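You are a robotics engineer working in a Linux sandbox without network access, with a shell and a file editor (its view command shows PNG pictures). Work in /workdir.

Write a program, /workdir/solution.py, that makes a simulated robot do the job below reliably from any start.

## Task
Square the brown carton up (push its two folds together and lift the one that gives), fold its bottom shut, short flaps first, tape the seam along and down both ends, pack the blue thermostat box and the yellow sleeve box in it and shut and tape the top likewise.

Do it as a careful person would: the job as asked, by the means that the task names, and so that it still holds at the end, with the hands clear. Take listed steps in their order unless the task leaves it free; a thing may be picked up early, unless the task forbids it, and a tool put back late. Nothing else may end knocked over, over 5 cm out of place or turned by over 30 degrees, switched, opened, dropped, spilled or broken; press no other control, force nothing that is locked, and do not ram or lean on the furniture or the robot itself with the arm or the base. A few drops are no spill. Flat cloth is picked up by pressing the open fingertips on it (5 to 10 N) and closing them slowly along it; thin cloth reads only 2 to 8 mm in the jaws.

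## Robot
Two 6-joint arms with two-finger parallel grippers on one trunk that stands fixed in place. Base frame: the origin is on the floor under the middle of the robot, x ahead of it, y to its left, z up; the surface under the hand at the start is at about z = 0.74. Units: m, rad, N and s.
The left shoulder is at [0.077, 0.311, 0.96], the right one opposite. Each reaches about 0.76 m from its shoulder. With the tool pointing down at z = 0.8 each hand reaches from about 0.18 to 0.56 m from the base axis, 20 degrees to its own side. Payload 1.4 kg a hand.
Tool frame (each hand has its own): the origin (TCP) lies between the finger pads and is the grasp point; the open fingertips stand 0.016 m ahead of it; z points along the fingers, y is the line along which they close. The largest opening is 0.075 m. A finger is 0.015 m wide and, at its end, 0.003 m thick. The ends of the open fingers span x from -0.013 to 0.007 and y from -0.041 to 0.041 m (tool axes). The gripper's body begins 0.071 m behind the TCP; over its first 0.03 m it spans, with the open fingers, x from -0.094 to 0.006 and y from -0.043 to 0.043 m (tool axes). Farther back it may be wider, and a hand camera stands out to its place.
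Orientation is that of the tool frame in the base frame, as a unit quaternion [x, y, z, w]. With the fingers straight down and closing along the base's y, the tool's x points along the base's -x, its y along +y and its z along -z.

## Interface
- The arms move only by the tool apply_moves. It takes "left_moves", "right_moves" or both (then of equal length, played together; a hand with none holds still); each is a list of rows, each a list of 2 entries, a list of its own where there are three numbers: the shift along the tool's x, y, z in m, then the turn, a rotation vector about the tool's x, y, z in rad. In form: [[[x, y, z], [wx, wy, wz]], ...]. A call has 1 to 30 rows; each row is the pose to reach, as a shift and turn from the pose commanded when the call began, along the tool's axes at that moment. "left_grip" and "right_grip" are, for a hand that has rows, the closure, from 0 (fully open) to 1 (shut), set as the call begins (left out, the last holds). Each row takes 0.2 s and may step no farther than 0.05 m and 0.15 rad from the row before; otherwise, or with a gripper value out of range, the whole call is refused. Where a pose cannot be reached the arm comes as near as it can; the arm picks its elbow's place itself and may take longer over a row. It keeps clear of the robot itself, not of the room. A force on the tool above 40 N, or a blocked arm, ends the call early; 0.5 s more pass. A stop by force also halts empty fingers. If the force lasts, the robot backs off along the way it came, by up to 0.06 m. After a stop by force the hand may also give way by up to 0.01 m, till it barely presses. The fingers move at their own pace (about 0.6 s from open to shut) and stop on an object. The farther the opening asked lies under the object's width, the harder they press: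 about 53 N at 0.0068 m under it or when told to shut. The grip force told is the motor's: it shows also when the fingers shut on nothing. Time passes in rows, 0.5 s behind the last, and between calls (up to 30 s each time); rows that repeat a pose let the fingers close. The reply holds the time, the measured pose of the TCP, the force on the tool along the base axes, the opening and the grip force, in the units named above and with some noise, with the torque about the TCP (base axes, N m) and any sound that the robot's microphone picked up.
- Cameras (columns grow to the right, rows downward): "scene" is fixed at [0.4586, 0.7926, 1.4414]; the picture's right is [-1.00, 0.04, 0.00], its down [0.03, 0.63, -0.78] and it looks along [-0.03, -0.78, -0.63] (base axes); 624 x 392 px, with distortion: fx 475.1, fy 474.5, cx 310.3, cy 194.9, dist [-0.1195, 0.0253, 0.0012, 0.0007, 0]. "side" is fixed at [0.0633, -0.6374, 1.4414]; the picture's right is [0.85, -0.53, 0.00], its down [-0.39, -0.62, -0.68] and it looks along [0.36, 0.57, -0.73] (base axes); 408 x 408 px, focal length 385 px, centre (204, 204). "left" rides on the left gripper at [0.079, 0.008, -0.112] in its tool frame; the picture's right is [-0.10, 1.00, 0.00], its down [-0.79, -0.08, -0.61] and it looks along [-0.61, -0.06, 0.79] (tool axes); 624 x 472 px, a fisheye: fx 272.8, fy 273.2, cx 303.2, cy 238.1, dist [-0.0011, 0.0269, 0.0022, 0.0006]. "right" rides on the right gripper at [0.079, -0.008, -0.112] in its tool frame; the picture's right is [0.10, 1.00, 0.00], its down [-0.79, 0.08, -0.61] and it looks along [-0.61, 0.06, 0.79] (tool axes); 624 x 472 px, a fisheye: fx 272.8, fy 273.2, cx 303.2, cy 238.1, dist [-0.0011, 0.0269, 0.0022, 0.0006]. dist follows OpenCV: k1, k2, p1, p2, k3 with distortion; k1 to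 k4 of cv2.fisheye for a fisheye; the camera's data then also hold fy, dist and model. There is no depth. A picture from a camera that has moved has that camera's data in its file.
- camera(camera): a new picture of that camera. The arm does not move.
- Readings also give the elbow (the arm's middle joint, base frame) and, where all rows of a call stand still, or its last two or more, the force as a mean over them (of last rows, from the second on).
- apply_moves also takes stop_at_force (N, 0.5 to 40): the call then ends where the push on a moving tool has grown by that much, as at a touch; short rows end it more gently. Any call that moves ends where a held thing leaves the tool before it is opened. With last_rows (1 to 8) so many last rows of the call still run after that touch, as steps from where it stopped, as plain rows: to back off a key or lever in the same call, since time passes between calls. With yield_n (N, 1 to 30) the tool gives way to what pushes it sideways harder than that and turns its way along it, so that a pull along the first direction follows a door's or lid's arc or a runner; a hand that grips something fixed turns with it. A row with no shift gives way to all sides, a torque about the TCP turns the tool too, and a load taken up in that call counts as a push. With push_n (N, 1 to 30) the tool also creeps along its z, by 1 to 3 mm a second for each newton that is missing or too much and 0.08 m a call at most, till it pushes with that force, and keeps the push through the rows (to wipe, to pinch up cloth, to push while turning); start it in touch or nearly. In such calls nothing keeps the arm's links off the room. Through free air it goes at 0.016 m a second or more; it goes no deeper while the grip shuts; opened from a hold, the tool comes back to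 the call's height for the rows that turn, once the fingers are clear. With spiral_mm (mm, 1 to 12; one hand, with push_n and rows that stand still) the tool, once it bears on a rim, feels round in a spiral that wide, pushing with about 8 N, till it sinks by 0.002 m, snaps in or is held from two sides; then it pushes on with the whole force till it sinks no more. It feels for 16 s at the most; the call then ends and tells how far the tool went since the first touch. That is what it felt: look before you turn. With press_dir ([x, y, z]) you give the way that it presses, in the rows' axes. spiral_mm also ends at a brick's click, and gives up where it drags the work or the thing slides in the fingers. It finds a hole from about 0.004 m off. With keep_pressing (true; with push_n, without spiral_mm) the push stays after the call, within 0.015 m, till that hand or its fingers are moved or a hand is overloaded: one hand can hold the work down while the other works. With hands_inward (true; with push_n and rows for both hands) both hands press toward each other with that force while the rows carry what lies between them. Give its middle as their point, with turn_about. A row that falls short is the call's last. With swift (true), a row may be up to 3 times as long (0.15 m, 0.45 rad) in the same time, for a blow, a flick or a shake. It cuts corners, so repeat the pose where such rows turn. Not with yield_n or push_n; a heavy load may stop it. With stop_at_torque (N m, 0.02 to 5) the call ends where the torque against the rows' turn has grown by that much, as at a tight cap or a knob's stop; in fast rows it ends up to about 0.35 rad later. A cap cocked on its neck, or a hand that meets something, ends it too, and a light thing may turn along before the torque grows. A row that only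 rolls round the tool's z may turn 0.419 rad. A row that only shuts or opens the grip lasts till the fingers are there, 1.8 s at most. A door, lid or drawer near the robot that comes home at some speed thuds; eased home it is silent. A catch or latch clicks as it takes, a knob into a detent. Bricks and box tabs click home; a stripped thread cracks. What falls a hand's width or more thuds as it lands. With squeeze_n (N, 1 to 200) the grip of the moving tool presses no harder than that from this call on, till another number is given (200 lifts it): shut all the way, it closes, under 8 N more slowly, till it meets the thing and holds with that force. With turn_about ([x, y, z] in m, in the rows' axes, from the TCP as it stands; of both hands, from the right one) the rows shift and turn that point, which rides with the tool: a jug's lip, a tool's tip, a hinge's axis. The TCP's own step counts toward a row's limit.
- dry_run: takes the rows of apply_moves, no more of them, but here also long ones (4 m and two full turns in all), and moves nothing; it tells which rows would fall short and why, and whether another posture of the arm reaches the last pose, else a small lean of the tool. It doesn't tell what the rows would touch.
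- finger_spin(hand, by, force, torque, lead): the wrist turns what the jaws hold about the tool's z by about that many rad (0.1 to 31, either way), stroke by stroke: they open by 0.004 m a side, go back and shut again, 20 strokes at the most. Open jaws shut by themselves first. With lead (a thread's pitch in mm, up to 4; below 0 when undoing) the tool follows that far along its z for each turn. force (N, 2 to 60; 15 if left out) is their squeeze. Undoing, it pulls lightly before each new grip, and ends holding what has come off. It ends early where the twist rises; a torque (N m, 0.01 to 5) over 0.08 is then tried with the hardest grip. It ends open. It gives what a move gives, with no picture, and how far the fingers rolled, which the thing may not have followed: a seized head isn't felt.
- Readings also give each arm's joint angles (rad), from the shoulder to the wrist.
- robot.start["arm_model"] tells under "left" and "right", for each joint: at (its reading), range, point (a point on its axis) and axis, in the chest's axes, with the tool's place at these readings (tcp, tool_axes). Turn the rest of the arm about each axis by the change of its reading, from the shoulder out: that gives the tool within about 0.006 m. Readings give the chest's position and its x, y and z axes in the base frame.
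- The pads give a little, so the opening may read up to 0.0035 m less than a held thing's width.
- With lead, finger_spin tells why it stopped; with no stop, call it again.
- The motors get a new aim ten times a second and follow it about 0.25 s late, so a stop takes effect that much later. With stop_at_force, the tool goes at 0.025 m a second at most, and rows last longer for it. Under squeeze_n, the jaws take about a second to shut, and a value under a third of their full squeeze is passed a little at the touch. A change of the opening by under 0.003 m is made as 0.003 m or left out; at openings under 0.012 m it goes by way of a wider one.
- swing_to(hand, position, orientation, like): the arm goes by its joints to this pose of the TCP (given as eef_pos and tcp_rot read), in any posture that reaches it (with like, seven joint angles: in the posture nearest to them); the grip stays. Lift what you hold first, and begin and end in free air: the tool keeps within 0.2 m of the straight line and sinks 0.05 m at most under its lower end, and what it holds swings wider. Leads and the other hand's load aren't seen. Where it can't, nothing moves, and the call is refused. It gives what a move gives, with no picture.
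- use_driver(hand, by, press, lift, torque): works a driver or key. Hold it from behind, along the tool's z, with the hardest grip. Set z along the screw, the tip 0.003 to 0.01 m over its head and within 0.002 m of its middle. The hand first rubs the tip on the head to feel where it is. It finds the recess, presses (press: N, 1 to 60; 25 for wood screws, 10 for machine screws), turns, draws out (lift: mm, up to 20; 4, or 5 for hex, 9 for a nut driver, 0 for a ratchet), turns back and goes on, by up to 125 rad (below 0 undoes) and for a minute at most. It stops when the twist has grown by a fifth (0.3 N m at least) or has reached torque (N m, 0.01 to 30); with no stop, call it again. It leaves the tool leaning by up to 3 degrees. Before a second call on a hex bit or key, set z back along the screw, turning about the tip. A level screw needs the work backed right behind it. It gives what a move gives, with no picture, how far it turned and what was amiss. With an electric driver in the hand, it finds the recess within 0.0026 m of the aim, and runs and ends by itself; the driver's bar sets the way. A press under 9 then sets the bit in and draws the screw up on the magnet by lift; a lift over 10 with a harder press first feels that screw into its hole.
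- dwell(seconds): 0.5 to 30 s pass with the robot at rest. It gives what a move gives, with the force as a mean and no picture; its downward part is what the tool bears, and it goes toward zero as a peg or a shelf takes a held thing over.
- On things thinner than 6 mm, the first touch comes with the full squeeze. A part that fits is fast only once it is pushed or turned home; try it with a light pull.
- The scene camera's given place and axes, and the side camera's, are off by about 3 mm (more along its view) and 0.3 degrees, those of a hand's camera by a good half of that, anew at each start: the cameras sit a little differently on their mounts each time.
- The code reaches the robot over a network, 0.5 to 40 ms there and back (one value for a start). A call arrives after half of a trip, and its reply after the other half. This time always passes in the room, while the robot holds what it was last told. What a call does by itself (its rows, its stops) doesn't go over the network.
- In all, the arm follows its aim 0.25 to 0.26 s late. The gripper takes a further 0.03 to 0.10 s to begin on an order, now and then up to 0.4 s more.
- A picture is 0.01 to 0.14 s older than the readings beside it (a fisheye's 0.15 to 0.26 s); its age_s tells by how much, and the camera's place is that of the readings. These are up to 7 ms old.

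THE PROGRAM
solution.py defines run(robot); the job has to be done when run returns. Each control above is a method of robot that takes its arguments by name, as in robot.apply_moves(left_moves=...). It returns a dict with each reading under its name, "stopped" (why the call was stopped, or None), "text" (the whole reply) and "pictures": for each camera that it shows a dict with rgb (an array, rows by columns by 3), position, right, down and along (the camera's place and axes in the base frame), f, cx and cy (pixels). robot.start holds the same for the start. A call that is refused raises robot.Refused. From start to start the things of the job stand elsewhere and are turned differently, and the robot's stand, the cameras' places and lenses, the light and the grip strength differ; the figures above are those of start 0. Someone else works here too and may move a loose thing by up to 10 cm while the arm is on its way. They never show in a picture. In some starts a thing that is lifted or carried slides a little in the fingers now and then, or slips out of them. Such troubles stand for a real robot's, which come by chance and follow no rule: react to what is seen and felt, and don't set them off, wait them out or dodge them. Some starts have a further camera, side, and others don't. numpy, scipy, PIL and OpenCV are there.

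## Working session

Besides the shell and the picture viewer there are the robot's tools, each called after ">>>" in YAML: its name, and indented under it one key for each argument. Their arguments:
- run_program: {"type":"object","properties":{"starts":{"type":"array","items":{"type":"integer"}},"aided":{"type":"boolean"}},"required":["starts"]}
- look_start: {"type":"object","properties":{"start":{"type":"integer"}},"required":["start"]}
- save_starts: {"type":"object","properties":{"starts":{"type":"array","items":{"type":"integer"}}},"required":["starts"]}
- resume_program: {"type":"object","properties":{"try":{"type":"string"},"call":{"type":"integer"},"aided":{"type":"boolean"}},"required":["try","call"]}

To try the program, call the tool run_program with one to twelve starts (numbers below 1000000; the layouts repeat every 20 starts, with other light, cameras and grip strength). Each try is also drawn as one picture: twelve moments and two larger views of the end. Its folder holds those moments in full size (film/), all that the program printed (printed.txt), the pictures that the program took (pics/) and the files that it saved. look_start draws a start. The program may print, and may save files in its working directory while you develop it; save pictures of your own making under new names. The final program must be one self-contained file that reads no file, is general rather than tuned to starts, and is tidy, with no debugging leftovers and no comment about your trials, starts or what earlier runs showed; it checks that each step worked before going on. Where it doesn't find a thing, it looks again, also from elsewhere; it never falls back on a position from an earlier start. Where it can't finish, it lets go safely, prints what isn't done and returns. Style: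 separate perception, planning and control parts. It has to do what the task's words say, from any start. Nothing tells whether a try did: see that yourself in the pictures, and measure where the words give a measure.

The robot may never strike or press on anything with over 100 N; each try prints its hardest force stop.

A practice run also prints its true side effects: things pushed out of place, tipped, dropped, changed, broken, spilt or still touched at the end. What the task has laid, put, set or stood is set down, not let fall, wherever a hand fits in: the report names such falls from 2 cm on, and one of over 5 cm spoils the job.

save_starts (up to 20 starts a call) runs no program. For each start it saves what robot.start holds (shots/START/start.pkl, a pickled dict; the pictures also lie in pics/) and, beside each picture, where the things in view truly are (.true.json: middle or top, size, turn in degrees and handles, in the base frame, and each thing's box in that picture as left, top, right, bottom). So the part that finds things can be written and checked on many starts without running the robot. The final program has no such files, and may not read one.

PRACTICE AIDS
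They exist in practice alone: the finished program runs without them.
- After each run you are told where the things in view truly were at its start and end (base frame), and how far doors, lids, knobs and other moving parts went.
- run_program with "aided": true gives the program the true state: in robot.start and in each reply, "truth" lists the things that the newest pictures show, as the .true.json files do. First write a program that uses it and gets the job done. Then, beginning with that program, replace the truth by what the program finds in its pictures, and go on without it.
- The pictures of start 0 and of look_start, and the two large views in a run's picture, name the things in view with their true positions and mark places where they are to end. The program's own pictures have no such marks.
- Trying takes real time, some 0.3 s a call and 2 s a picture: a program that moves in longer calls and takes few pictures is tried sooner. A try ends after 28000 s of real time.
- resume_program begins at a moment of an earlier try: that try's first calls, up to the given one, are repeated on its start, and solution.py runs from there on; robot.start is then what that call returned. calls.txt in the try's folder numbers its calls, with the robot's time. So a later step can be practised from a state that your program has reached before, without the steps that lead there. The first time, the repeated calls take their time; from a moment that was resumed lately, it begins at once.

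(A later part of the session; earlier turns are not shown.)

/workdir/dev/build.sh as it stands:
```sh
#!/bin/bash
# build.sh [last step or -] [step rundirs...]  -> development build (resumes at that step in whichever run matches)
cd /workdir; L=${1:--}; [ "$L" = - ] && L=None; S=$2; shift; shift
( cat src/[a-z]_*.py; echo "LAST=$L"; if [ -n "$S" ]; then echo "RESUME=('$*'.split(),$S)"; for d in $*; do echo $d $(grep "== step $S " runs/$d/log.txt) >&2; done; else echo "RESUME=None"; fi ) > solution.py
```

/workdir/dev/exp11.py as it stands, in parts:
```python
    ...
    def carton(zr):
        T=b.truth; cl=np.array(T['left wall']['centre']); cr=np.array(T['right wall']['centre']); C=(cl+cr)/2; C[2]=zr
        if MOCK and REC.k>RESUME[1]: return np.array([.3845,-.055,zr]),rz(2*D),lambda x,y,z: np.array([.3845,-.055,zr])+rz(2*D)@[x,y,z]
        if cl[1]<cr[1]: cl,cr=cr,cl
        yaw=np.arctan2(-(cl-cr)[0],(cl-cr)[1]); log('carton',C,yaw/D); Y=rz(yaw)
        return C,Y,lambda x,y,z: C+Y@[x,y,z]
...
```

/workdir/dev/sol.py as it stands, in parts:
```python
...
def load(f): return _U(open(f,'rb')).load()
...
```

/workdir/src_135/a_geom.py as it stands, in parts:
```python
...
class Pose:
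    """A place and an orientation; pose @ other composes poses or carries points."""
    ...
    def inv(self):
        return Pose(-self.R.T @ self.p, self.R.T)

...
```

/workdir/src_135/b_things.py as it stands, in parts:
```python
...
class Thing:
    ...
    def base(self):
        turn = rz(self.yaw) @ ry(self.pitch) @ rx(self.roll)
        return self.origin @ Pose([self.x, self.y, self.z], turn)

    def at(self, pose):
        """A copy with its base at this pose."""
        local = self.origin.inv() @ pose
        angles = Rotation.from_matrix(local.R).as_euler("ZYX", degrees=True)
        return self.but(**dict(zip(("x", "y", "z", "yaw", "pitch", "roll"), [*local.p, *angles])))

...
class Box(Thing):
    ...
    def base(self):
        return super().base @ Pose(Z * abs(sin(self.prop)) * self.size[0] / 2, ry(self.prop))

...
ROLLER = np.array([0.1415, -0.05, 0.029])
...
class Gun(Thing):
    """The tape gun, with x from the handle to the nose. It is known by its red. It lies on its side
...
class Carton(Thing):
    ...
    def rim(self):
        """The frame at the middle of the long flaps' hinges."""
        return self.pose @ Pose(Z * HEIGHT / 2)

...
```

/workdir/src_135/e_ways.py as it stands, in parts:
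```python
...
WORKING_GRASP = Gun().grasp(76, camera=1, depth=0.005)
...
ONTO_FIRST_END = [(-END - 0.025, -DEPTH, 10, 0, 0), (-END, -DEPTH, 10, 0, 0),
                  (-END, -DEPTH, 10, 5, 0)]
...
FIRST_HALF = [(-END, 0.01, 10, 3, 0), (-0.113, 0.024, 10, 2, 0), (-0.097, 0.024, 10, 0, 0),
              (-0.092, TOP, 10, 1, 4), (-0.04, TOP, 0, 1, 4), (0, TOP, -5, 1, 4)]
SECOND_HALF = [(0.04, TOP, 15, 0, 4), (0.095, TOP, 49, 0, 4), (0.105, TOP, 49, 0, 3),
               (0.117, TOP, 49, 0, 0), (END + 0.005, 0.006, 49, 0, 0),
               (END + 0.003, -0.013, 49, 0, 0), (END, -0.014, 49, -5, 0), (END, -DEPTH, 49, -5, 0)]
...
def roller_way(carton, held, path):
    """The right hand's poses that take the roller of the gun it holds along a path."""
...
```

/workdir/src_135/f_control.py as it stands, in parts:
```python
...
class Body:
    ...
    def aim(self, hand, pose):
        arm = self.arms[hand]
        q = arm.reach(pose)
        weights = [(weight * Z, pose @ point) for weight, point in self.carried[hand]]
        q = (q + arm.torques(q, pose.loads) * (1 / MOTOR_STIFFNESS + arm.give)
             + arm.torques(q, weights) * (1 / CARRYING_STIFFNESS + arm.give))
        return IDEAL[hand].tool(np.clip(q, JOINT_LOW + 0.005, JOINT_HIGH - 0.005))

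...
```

View /workdir/v/b.png

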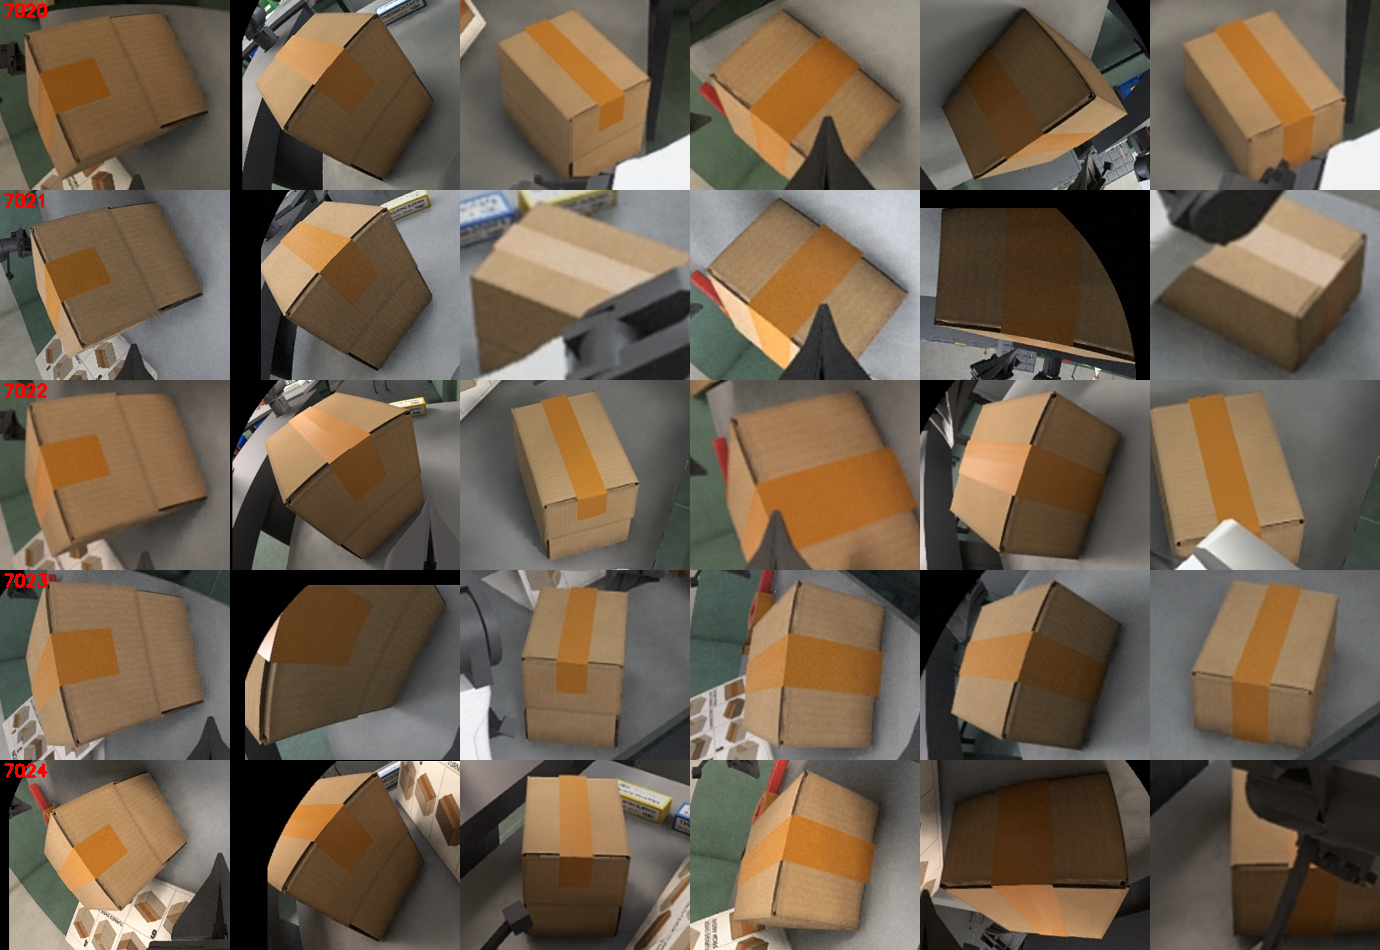

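```bash
cd /workdir && dev/pp 136_start7023 263 273; sed -n '/^def hold_flaps_shut/,/^def tape_holds/p' src/j_tape.py; grep -n "FIRST_HALF" -B12 -A14 src/e_ways.py | sed -n 1,75p | cut -d- -f2-
```

```text
def hold_flaps_shut(cell):
    """Presses both long flaps down with the left hand. Returns the styles of taping."""
    if not possible(plan_holding, cell, cell.things["carton"]):
        shift(cell, x=0.4, y=-0.1, yaw=35.0)
    carton, (hold, keep) = cell.approach("carton", plan_holding, eyes=HANDS)
    stages = ((0.065, 0), (0.05, 2), (0.035, 6), (0.02, 10), (0.002, 13))
    way = [holding(carton, hold, *stage) for stage in stages]
    cell.engaged.add("left")
    cell.things["carton"] = carton.pressed_shut()
    cell.body.move(step=0.008, rest=3, left=way)
    log('held', cell.body.pose("left").p - way[-1].p) #dev
    if abs(cell.body.pose("left").p[2] - way[-1].p[2]) > 0.025:
        raise Trouble("the long flaps have not gone down flat")
    cell.look("carton")
    return hold, keep


def lay_tape(cell, hold, keep):
    """Rolls the tape up one end, along the seam and down the other end, and cuts it there."""
    body, carton = cell.body, cell.things["carton"]
    cell.travel("right", roller_way(carton, cell.held["right"], [WAITING])[0])
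    held = held_steady(cell, "right")

    def roll(path, step=0.005, rest=0):
        body.heard = ""
        body.move(step=step, turn=3, rest=rest, right=roller_way(carton, held, path))
        tell_gun(carton, path[-1]) #dev
        return body.heard

    roll([WAITING] + ONTO_FIRST_END[:1], 0.015)
    roll(ONTO_FIRST_END[1:], rest=3)
    if "rip" not in roll(UP_FIRST_END):
        raise Trouble("the tape does not catch on the carton")
    roll(FIRST_HALF, 0.006)
    off_the_seam = [holding(carton, hold, height) for height in (0.002, 0.025)]
    beside_it = [keeping(carton, keep, *stage) for stage in ((0.025, 0), (0.003, 0), (0.003, 10))]
    body.move(step=0.012, rest=2, left=off_the_seam + beside_it)
    roll(SECOND_HALF[:2])
    roll(SECOND_HALF[2:])
    if "snap" not in roll(CUTTING, rest=3):
        raise Trouble("the tape has not been cut")
    body.move(step=0.015, right=roller_way(carton, held, LEAVING))
    body.move(step=0.015, left=[keeping(carton, keep, 0.003),
                                keeping(carton, keep, 0.04).shifted(0.02 * carton.rim.R[:, 0])])
    cell.engaged.discard("left")


def tape_holds(cell, tail):
    for share, wanted in ((0, 0.005), (0.5, 0.005), (1, -0.018)):
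        if gun_ease(cell, [home.toward(nearer, share)], MOVING_GRASPS[:1]) > wanted:
            return home.toward(nearer, share)
    return home.toward(nearer, 1.5)


# The roller's path, as (along the seam, above the rim, lean of the gun, push along, push down).
END, TOP, DEPTH = LENGTH / 2 + CARD + 0.012, CARD / 2 + 0.012, 0.05
WAITING = (-END - 0.04, 0.02, 10, 0, 0)
ONTO_FIRST_END = [(-END - 0.025, -DEPTH, 10, 0, 0), (-END, -DEPTH, 10, 0, 0),
                  (-END, -DEPTH, 10, 5, 0)]
UP_FIRST_END = [(-END, -0.005, 10, 5, 0)]
END, 0.01, 10, 3, 0), (-0.113, 0.024, 10, 2, 0), (-0.097, 0.024, 10, 0, 0),
              (-0.092, TOP, 10, 1, 4), (-0.04, TOP, 0, 1, 4), (0, TOP, -5, 1, 4)]
SECOND_HALF = [(0.04, TOP, 15, 0, 4), (0.095, TOP, 49, 0, 4), (0.105, TOP, 49, 0, 3),
               (0.117, TOP, 49, 0, 0), (END + 0.005, 0.006, 49, 0, 0),
               (END + 0.003, -0.013, 49, 0, 0), (END, -0.014, 49, -5, 0), (END, -DEPTH, 49, -5, 0)]
CUTTING = [(END, -DEPTH, 31, -4, 0)]
LEAVING = [(END + 0.02, -0.04, 27, 0, 0), (END + 0.025, 0, 12, 0, 0), (END + 0.02, 0.04, 3, 0, 0)]
NOSE_DOWN = np.array([[0, 0, -1.0], [0, -1, 0], [-1, 0, 0]])


def roller_way(carton, held, path):
    """The right hand's poses that take the roller of the gun it holds along a path."""
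    rim, way = carton.rim, []
    for y, z, lean, along, down in path:
        R, roller = rim.R @ rx(-lean) @ NOSE_DOWN, rim @ [-0.003, y, z]
-

def keeping(carton, azimuth, height, force=0.0):
    """The left fingertip on the far flap, beside the roller's path."""
    R = carton.rim.R @ frame(heading(azimuth, 47), Z)
    return pressing(carton.rim @ [0.056, 0.072, height], R, -force * Z)


def taping_styles(cell, carton):
    """How easy it is to tape a carton, and the best styles of holding and of keeping it."""
    held = Gun(origin=Pose()).at(WORKING_GRASP.inv())
    rooms = {"left": cell.room("left", ["carton"], 0.0, alone=True),
             "right": cell.room("right", ["carton"], 0.022, held, alone=True)}
2]])
    last = roller_way(carton, held, [*SECOND_HALF[:2], SECOND_HALF[4], SECOND_HALF[-1], *LEAVING])
    hold = max((ease(rooms, {"right": first, "left": [holding(carton, style, height)
                                                      for height in (0.075, 0, 0)]}), style)
               for style in range(-163, -145, 3))
    keep = max((ease(rooms, {"right": last, "left": [keeping(carton, style, 0)]}), style)
               for style in range(-154, -133, 4))
    return min(hold[0], keep[0]), hold[1], keep[1]


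def taping_place(cell, pitch):
    carton = cell.things["carton"].but(near=CREASED, far=CREASED)
    rooms = cell.rooms("carton")

    def there(spot):
```

View /workdir/v/a.png

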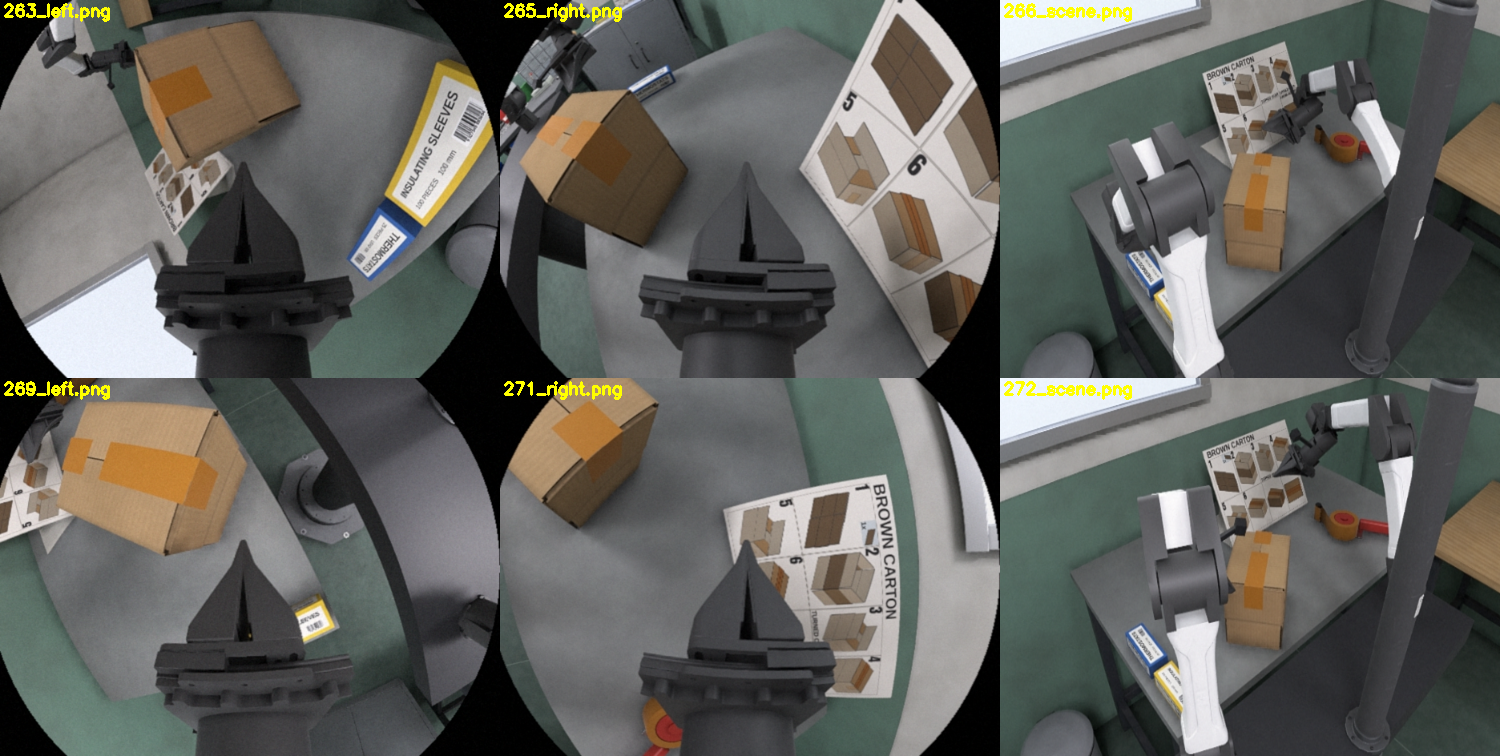

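```bash
cd /workdir && sed -n '/^def roller_way/,/^def holding/p' src/e_ways.py; sed -n '/^def pressing/,/^def /p' src/[de]_*.py | head -20; sed -n '/^def held_steady/,/^def /p' src/*.py | head -30; sed -n '/    def move(/,/    def /p' src/f_control.py; sed -n '/    def aim(/,/    def /p' src/*.py
```

```text
def roller_way(carton, held, path):
    """The right hand's poses that take the roller of the gun it holds along a path."""
    rim, way = carton.rim, []
    for y, z, lean, along, down in path:
        R, roller = rim.R @ rx(-lean) @ NOSE_DOWN, rim @ [-0.003, y, z]
        pose = Pose(roller - R @ ROLLER, R) @ held.base.inv()
        way.append(Press(pose, rim.R @ [0, along, -down], roller))
    return way


def holding(carton, azimuth, height, force=0.0):
def pressing(point, R, force):
    return Press(tip_at(point, R), force, point)


def hover(pose, height=0.035):
def held_steady(cell, hand):
    """The thing in the hand. One that has slid far has to be put down and taken anew."""
    if not feel_and_look(cell, hand):
        raise Trouble(f"the {cell.held[hand].name} has slid in the fingers")
    return cell.held[hand]


def let_go(cell, hand, closure=0.0):
    def move(self, step=0.03, turn=7.0, rest=0, grip=None, warily=False, **ways):
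        """Moves one hand or both, in step with each other, through the poses given under their
        names; each row is at most 'step' and 'turn' long. 'rest' rows let the arms settle."""
        self.loads.update({hand: way[-1].loads for hand, way in ways.items()})
        ways = {hand: [self.aim(hand, pose) for pose in way] for hand, way in ways.items()}
        options = {"stop_at_force": 25} if warily else {}
        for _ in range(4):
            ways = self._play(self._rows(ways, step, turn, rest), grip, **options)
            if not any(ways.values()):
                return
        raise Stopped("a move stops again and again")

    def _rows(self, ways, step, turn, rest):
    def aim(self, hand, pose):
        arm = self.arms[hand]
        q = arm.reach(pose)
        weights = [(weight * Z, pose @ point) for weight, point in self.carried[hand]]
        q = (q + arm.torques(q, pose.loads) * (1 / MOTOR_STIFFNESS + arm.give)
             + arm.torques(q, weights) * (1 / CARRYING_STIFFNESS + arm.give))
        return IDEAL[hand].tool(np.clip(q, JOINT_LOW + 0.005, JOINT_HIGH - 0.005))

    def move(self, step=0.03, turn=7.0, rest=0, grip=None, warily=False, **ways):
```

```bash
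cd /workdir && grep -n "roller\|^T \[.*(\|^tape" runs/130_start6027/log.txt | sed -n 1,40p | cut -c1-170; dev/build.sh 15
```

```text
351:T [364] (-0.1456, -0.05, 10, 0, 0) [0.332, -0.143, 0.866] -52.0 90 bbf=90 fbf=90 lbf=90 lw=90 rbf=90 rw=90
352:   roller [   7. -148.  -46.] tilt [-0.7 -4.1  1.5] carton [1. 1. 1.]
355:T [366] (-0.1206, -0.05, 10, 5, 0) [0.332, -0.143, 0.866] -52.0 90 bbf=90 fbf=90 lbf=90 lw=90 rbf=90 rw=90
356:   roller [   9. -120.  -49.] tilt [-0.7 -4.1  1.5] carton [1. 1. 1.]
359:T [368] (-0.1206, -0.005, 10, 5, 0) [0.332, -0.143, 0.866] -52.0 90 bbf=90 fbf=90 lbf=90 lw=90 rbf=90 rw=90
360:   roller [   8. -121.   -5.] tilt [-1.  -4.5  1.7] carton [1. 1. 1.]
363:T [370] (0, 0.0138, -5, 1, 4) [0.332, -0.143, 0.866] -52.0 90 bbf=90 fbf=90 lbf=90 lw=90 rbf=90 rw=90
364:   roller [15. -1. 16.] tilt [-0.5 -6.   0.6] carton [1. 1. 1.]
370:T [374] (0.095, 0.0138, 49, 0, 4) [0.334, -0.141, 0.866] -52.0 90 bbf=90 btf=3 fbf=90 lbf=90 lw=90 rbf=90 rw=90
371:   roller [ 7. 87. 16.] tilt [-2.3 -2.   3.4] carton [4. 2. 1.]
374:T [376] (0.1206, -0.05, 49, -5, 0) [0.334, -0.141, 0.866] -52.0 90 bbf=90 fbf=90 lbf=90 lw=90 rbf=90 rw=90
375:   roller [ 12. 123. -50.] tilt [ 0.7 -2.3  4. ] carton [4. 1. 1.]
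378:T [378] (0.1206, -0.05, 31, -4, 0) [0.34, -0.147, 0.866] -50.0 90 bbf=90 fbf=90 lbf=90 lw=90 rbf=90 rw=90
379:   roller [ 12. 121. -50.] tilt [-0.1 -3.5  3.1] carton [ 5. -4.  1.]
394:tape [67. 62. 61. 89. 89. 90. 81. 77. 10.  6. 67. 73. 70. 73. 73. 68. 64.]
398:tape [67. 62. 61. 89. 89. 90. 85. 82. 55.  6. 66. 80. 70. 73. 77. 76. 75.]
406:tape [66. 62. 61. 88. 89. 90. 82. 76. 11.  6. 67. 75. 70. 74. 70. 68. 63.]
410:tape [66. 62. 61. 89. 90. 90. 85. 82. 54.  5. 66. 82. 70. 74. 78. 77. 76.]
430:T [442] (-0.1456, -0.05, 10, 0, 0) [0.33, -0.156, 0.865] -50.0 90 bbf=90 fbf=90 ftf=10 lbf=90 lw=90 rbf=90 rw=90
431:   roller [   0. -148.  -46.] tilt [-0.8 -1.8  0.7] carton [-0.  4.  1.]
434:T [444] (-0.1206, -0.05, 10, 5, 0) [0.33, -0.156, 0.865] -50.0 90 bbf=90 fbf=90 ftf=10 lbf=90 lw=90 rbf=90 rw=90
435:   roller [  -1. -118.  -49.] tilt [-0.4 -1.4  0.5] carton [-0.  4.  1.]
438:T [446] (-0.1206, -0.005, 10, 5, 0) [0.33, -0.156, 0.865] -50.0 90 bbf=90 fbf=90 ftf=10 lbf=90 lw=90 rbf=90 rw=90
439:   roller [  -1. -117.   -5.] tilt [-0.4 -1.4  0.5] carton [-0.  4.  1.]
442:T [448] (0, 0.0138, -5, 1, 4) [0.329, -0.156, 0.865] -50.0 90 bbf=90 fbf=90 ftf=10 lbf=90 lw=90 rbf=90 rw=90
443:   roller [ 6.  3. 15.] tilt [-0.3 -2.9  0.3] carton [-0.  4.  1.]
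449:T [452] (0.095, 0.0138, 49, 0, 4) [0.331, -0.157, 0.866] -50.0 90 bbf=90 fbf=90 lbf=90 lw=90 rbf=90 rw=90
450:   roller [-5. 86. 15.] tilt [-2.3 -0.1  0.2] carton [0. 3. 1.]
453:T [454] (0.1206, -0.05, 49, -5, 0) [0.331, -0.157, 0.866] -50.0 90 bbf=90 fbf=90 lbf=90 lw=90 rbf=90 rw=90
454:   roller [ -1. 123. -51.] tilt [ 0.5 -0.3  0.5] carton [0. 3. 1.]
457:T [456] (0.1206, -0.05, 31, -4, 0) [0.331, -0.157, 0.866] -50.0 90 bbf=90 fbf=90 lbf=90 lw=90 rbf=90 rw=90
458:   roller [  4. 128. -50.] tilt [ 0.7 -1.6  1.4] carton [1. 3. 1.]
473:tape [ 67.  64.  64.  90.  88.  87.  82.  79.  81.  82.  78.  76.  70.  75.  73. -20. -21.]
477:tape [67. 64. 64. 90. 88. 87. 85. 81. 81. 82. 81. 82. 79. 79. 80. 78. 74.]
717:T [731] (-0.1456, -0.05, 10, 0, 0) [0.447, -0.058, 0.792] -54.0 90 btf=90 ftf=90 ltf=90 lw=89 rtf=90 rw=89
718:   roller [  -1. -149.  -46.] tilt [-1.1 -0.5  0.2] carton [ 3.  1. -0.]
721:T [733] (-0.1206, -0.05, 10, 5, 0) [0.447, -0.058, 0.792] -54.0 90 btf=90 ftf=90 ltf=90 lw=89 rtf=90 rw=89
722:   roller [  -1. -119.  -49.] tilt [-0.6 -0.4  0.2] carton [ 3.  1. -0.]
725:T [735] (-0.1206, -0.005, 10, 5, 0) [0.447, -0.058, 0.792] -54.0 90 btf=90 ftf=90 ltf=90 lw=89 rtf=90 rw=89
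726:   roller [  -2. -120.   -7.] tilt [-0.8 -0.1  0. ] carton [ 3.  1. -0.]
```

>>> run_program:
  starts: [7023,7015]
  aided: true

```text
start 7023: the program ran to its end; ended at 769 s after 430 calls; force stops 0; side effects: none; picture: runs/137_start7023/film.png
truly, at the start (base frame, m): brown carton middle [0.402, -0.27, 0.742], turned -87.0 degrees; blue thermostat box middle [0.558, -0.058, 0.76], turned -14.0 degrees; brown carton inside top [0.358, -0.273, 0.818], turned -87.0 degrees; yellow sleeve box middle [0.393, -0.032, 0.76], turned 112.0 degrees; brown carton back bottom flap middle [0.322, -0.425, 0.751], turned to 0.0 degrees (shut 90.0, open 0.0); brown carton front bottom flap middle [0.314, -0.275, 0.742], turned to 0.0 degrees (shut 90.0, open 0.0); brown carton left bottom flap middle [0.316, -0.245, 0.748], turned to 0.0 degrees (shut 90.0, open 0.0); brown carton back wall middle [0.411, -0.42, 0.751], turned to 178.0 degrees (shut 90.0, open 0.0); brown carton left wall middle [0.401, -0.24, 0.748], turned to 2.0 degrees (shut 90.0, open 0.0); brown carton back top flap middle [0.5, -0.415, 0.751], turned to 0.0 degrees (shut 90.0, open 0.0); brown carton front top flap middle [0.491, -0.265, 0.742], turned to 0.0 degrees (shut 90.0, open 0.0); brown carton left top flap middle [0.486, -0.235, 0.748], turned to 0.0 degrees (shut 90.0, open 0.0)
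truly, at the end (base frame, m): brown carton middle [0.453, -0.058, 0.792], turned -53.0 degrees; brown carton left wall middle [0.327, -0.019, 0.792], turned to 89.5 degrees (shut 90.0, open 0.0); brown carton left top flap middle [0.35, -0.05, 0.839], turned to 89.9 degrees (shut 90.0, open 0.0); brown carton right wall middle [0.455, -0.191, 0.792], turned to 89.5 degrees (shut 90.0, open 0.0); red tape gun middle [0.452, -0.641, 0.769], turned 33.0 degrees; leaflet middle [0.781, -0.445, 0.873], turned -88.0 degrees; brown carton right top flap middle [0.432, -0.16, 0.839], turned to 89.9 degrees (shut 90.0, open 0.0); brown carton front top flap middle [0.422, -0.081, 0.843], turned to 89.9 degrees (shut 90.0, open 0.0); brown carton back top flap middle [0.36, -0.128, 0.843], turned to 90.2 degrees (shut 90.0, open 0.0); brown carton back wall middle [0.33, -0.151, 0.792], turned to 90.5 degrees (shut 90.0, open 0.0)
truly, parts that move: brown carton back bottom flap turns from 90 (shut) to 0 (open) degrees: 0 at the start, -24 to 90.3 on the way, 90 at the end; brown carton front bottom flap turns from 90 (shut) to 0 (open) degrees: 0 at the start, -1.5 to 90.3 on the way, 90 at the end; brown carton left bottom flap turns from 90 (shut) to 0 (open) degrees: 0 at the start, 0 to 103.3 on the way, 89.7 at the end; brown carton back wall turns from 90 (shut) to 0 (open) degrees: 178 at the start, 48.8 to 178 on the way, 90.5 at the end; brown carton left wall turns from 90 (shut) to 0 (open) degrees: 2 at the start, 2 to 131.2 on the way, 89.5 at the end; brown carton back top flap turns from 90 (shut) to 0 (open) degrees: 0 at the start, 0 to 90.3 on the way, 90.2 at the end; brown carton front top flap turns from 90 (shut) to 0 (open) degrees: 0 at the start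, -21.3 to 89.9 on the way, 89.9 at the end; brown carton left top flap turns from 90 (shut) to 0 (open) degrees: 0 at the start, 0 to 98.1 on the way, 89.9 at the end

start 7015: the program ran to its end; ended at 775 s after 432 calls; force stops 0; side effects: none; picture: runs/137_start7015/film.png
truly, at the start (base frame, m): brown carton middle [0.47, -0.241, 0.742], turned -89.0 degrees; blue thermostat box middle [0.514, -0.06, 0.76], turned 163.0 degrees; brown carton inside top [0.425, -0.242, 0.818], turned -89.0 degrees; yellow sleeve box middle [0.422, 0.086, 0.76], turned -17.0 degrees; brown carton left bottom flap middle [0.384, -0.212, 0.748], turned to 0.0 degrees (shut 90.0, open 0.0); brown carton front bottom flap middle [0.381, -0.242, 0.742], turned to 0.0 degrees (shut 90.0, open 0.0); brown carton left wall middle [0.469, -0.211, 0.748], turned to 2.0 degrees (shut 90.0, open 0.0); brown carton back bottom flap middle [0.383, -0.392, 0.751], turned to 0.0 degrees (shut 90.0, open 0.0); brown carton back wall middle [0.472, -0.391, 0.751], turned to 178.0 degrees (shut 90.0, open 0.0); brown carton left top flap middle [0.554, -0.209, 0.748], turned to 0.0 degrees (shut 90.0, open 0.0); brown carton front top flap middle [0.559, -0.239, 0.742], turned to 0.0 degrees (shut 90.0, open 0.0); brown carton back top flap middle [0.561, -0.389, 0.751], turned to 0.0 degrees (shut 90.0, open 0.0); leaflet middle [0.72, -0.27, 0.873], turned -94.0 degrees; red tape gun middle [0.46, -0.589, 0.769], turned -2.0 degrees
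truly, at the end (base frame, m): brown carton middle [0.453, -0.059, 0.792], turned -54.0 degrees; brown carton right wall middle [0.455, -0.191, 0.792], turned to 89.6 degrees (shut 90.0, open 0.0); brown carton right top flap middle [0.432, -0.16, 0.839], turned to 90.0 degrees (shut 90.0, open 0.0); brown carton left wall middle [0.328, -0.019, 0.792], turned to 89.6 degrees (shut 90.0, open 0.0); leaflet middle [0.72, -0.27, 0.873], turned -94.0 degrees; brown carton left top flap middle [0.351, -0.049, 0.839], turned to 90.0 degrees (shut 90.0, open 0.0); brown carton back top flap middle [0.36, -0.128, 0.843], turned to 90.3 degrees (shut 90.0, open 0.0); brown carton front top flap middle [0.422, -0.082, 0.843], turned to 90.3 degrees (shut 90.0, open 0.0); brown carton back wall middle [0.33, -0.151, 0.792], turned to 90.4 degrees (shut 90.0, open 0.0); red tape gun middle [0.447, -0.587, 0.769], turned 33.0 degrees
truly, parts that move: brown carton left bottom flap turns from 90 (shut) to 0 (open) degrees: 0 at the start, 0 to 106.7 on the way, 89.7 at the end; brown carton front bottom flap turns from 90 (shut) to 0 (open) degrees: 0 at the start, 0 to 90.3 on the way, 90 at the end; brown carton left wall turns from 90 (shut) to 0 (open) degrees: 2 at the start, 2 to 132.9 on the way, 89.6 at the end; brown carton back bottom flap turns from 90 (shut) to 0 (open) degrees: 0 at the start, -21.9 to 90.3 on the way, 90 at the end; brown carton back wall turns from 90 (shut) to 0 (open) degrees: 178 at the start, 47.1 to 178 on the way, 90.4 at the end; brown carton left top flap turns from 90 (shut) to 0 (open) degrees: 0 at the start, 0 to 98.2 on the way, 90 at the end; brown carton front top flap turns from 90 (shut) to 0 (open) degrees: 0 at the start, -17.2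 to 90.3 on the way, 90.3 at the end; brown carton back top flap turns from 90 (shut) to 0 (open) degrees: 0 at the start, 0 to 90.3 on the way, 90.3 at the end
```

```bash
cd /workdir && dev/sp <<'EOF'
for step in (10,15):
    cell=load(f'/workdir/runs/137_start7023/step{step}.pkl')[0]; carton=cell.things['carton']; body=cell.body
    held = Gun(origin=Pose()).at(WORKING_GRASP.inv()); r=held.base@ROLLER
    for st in ONTO_FIRST_END[-1:]+FIRST_HALF[3:]+SECOND_HALF[:3]+SECOND_HALF[-1:]:
        a,b=[body.aim('right',p)@r for p in roller_way(carton,held,[st,(*st[:3],0,0)])]
        print(step,np.round(st,3),np.round(carton.rim.R.T@(a-b)*1e3,1))
EOF
grep -A22 "^held" runs/137_start7023/log.txt | cut -c1-150 | sed -n 1,34p
```

```text
10 [-0.121 -0.05  10.     5.     0.   ] [-15.2  71.4 -17. ]
10 [-0.092  0.014 10.     1.     4.   ] [-26.5  27.8 -29.9]
10 [-0.04   0.014  0.     1.     4.   ] [-24.7  21.  -24.2]
10 [ 0.     0.014 -5.     1.     4.   ] [-24.5  16.5 -22.8]
10 [ 0.04   0.014 15.     0.     4.   ] [-27.7   2.1 -27.2]
10 [ 0.095  0.014 49.     0.     4.   ] [ -1.4  10.6 -18.8]
10 [ 0.105  0.014 49.     0.     3.   ] [ -0.6   8.2 -14. ]
10 [ 0.121 -0.05  49.    -5.     0.   ] [-27.7 -47.8  21.4]
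15 [-0.121 -0.05  10.     5.     0.   ] [-16.2  68.7 -16.9]
15 [-0.092  0.014 10.     1.     4.   ] [-30.   26.2 -30. ]
15 [-0.04   0.014  0.     1.     4.   ] [-28.5  19.8 -25.1]
15 [ 0.     0.014 -5.     1.     4.   ] [-28.3  15.3 -23.9]
15 [ 0.04   0.014 15.     0.     4.   ] [-28.5  -1.2 -25.7]
15 [ 0.095  0.014 49.     0.     4.   ] [ -0.8  10.9 -17.9]
15 [ 0.105  0.014 49.     0.     3.   ] [ -0.2   8.4 -13.5]
15 [ 0.121 -0.05  49.    -5.     0.   ] [-28.  -50.8  22.7]
held [-0.01  -0.001 -0.006]
# [213] fit36 carton q=0.99 sc26/26 le104/105 ri27/28 x=0.398 y=-0.102 yaw=39 sway=-0 sd3.8  n[ 2  0 -1] f[1 0 0] l[ 2  0 -1] r[ 0  0 -1] | bbf=90 btf
 [214] t=351 r [ 0.4   -0.69   0.832] e[ 1.  2. -2.] 0.5d F[ 7. -8. -1.] w0.074
 [215] t=353 r [ 0.401 -0.696  0.834] e[ 2. -1.  1.] 0.6d F[-4.  8. -0.] w0.074
# [217] fit37 tape g q=0.99 sc11/11 ri80/81 x=0.449 y=-0.643 yaw=34 sd2.3 err [-0. -2.  0.] yaw 0.4 tilt 0 handle [-1. -1.  0.]
 [218] t=356 r [ 0.405 -0.692  0.765] e[-0.  1.  1.] 0.5d F[-2.  2.  1.] w0.074
 [219] t=359 r [ 0.404 -0.692  0.762] e[-1.  0. -2.] 0.3d F[-4.  8. -1.] w0.022
 [220] t=360 r [ 0.408 -0.693  0.807] e[ -6.  -5. -13.] 3.5d F[-2.  2. -6.] w0.022
 [221] t=367 r [ 0.54  -0.322  1.085] e[ -5.  -2. -13.] 3.4d F[-3.  0. -6.] w0.022
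 [222] t=370 r [ 0.499 -0.224  1.149] e[ -5.  -1. -20.] 5.9d F[ 3.  0. -2.] w0.022
# [223] fit38 tape g q=0.90 ri45/50 x=0.057 y=-0.017 z=0.037 yaw=0 pitch=-16 roll=180 sd1.4 err [ 2. -2. -2.] yaw 0.1 tilt 93 handle [ 3. -3. -2.]
 [224] t=372 r [ 0.491 -0.208  1.081] e[ -8.  -0. -19.] 5.3d F[ 3. -0. -1.] w0.022
T [225] (-0.1456, -0.05, 10, 0, 0) [0.337, -0.15, 0.866] -51.0 90 bbf=90 fbf=90 lbf=90 lw=90 rbf=90 rw=90
   roller [   0. -146.  -43.] tilt [-1.  -0.8  0.3] carton [-1.  1.  1.]
 [226] t=376 r [ 0.473 -0.185  1.08 ] e[ 11. -19.  -2.] 7.6d F[ 4. -3. -1.] w0.022
   TEXT ['heard: rip']
T [227] (-0.1206, -0.05, 10, 5, 0) [0.337, -0.15, 0.866] -51.0 90 bbf=90 fbf=90 lbf=90 lw=90 rbf=90 rw=90
   roller [  -1. -121.  -45.] tilt [-1.4 -0.4  0.2] carton [-1.  1.  1.]
 [228] t=378 r [ 0.474 -0.186  1.119] e[ 12. -19.  -7.] 7.4d F[ 2. -4. -8.] w0.022
   TEXT ['heard: rip']
T [229] (-0.1206, -0.005, 10, 5, 0) [0.337, -0.15, 0.866] -51.0 90 bbf=90 fbf=90 lbf=90 lw=90 rbf=90 rw=90
   roller [   0. -120.   -4.] tilt [-1.  -0.8  0.3] carton [-1.  1.  1.]
 [230] t=384 r [ 0.435 -0.135  1.131] e[ 2. -1.  3.] 0.6d F[4. 0. 4.] w0.022
--
held [-0.009 -0.    -0.006]
# [384] fit63 carton q=0.95 sc35/38 le105/109 ri0/0 x=0.391 y=-0.105 yaw=36 sd3.9  f[-1 -2  0] n[-1 -1  0] l[0 0 0] r[-1 -1  0] | btf=90 fbf=90 ftf=86
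 [385] t=675 r [ 0.402 -0.693  0.834] e[2. 2. 1.] 0.6d F[-5.  8. -0.] w0.075
# [387] fit64 tape g q=1.00 sc11/11 ri82/82 x=0.451 y=-0.642 yaw=33 sd2.3 err [-0. -1.  0.] yaw 0.4 tilt 0 handle [ 0. -1.  0.]
 [388] t=679 r [ 0.408 -0.69   0.765] e[2. 1. 1.] 0.6d F[-0. -2.  1.] w0.075
 [389] t=682 r [ 0.409 -0.691  0.765] e[ 2. -0.  1.] 0.3d F[ 3. -8.  3.] w0.022
 [390] t=684 r [ 0.407 -0.691  0.807] e[ -8.  -3. -12.] 3.7d F[ 0. -0. -6.] w0.022
 [391] t=690 r [ 0.535 -0.342  1.017] e[ -4.  -2. -14.] 3.3d F[ 4. -1. -4.] w0.022
 [392] t=693 r [ 0.486 -0.23   1.075] e[ -7.   1. -20.] 6.0d F[ 4.  0. -2.] w0.022
# [393] fit65 tape g q=0.94 ri45/48 x=0.054 y=-0.017 z=0.042 yaw=0 pitch=-16 roll=180 sd1.4 err [ 1. -2. -3.] yaw -9.6 tilt 95 handle [ 5. -0. -2.]
```

```bash
cd /workdir && cat > src/x_exp.py <<'EOF'


_lay, _n = lay_tape, [0]
def lay_tape(cell, hold, keep):
    _n[0] += 1; F = 2.5 if _n[0] == 1 else 5.5; log('!! PUSH', F)
    for L, idx in ((FIRST_HALF, (3, 4, 5)), (SECOND_HALF, (0,))):
        for i in idx: L[i] = (*L[i][:4], F)
    _lay(cell, hold, keep)
EOF
dev/build.sh 15
```

```text
(no output)
```

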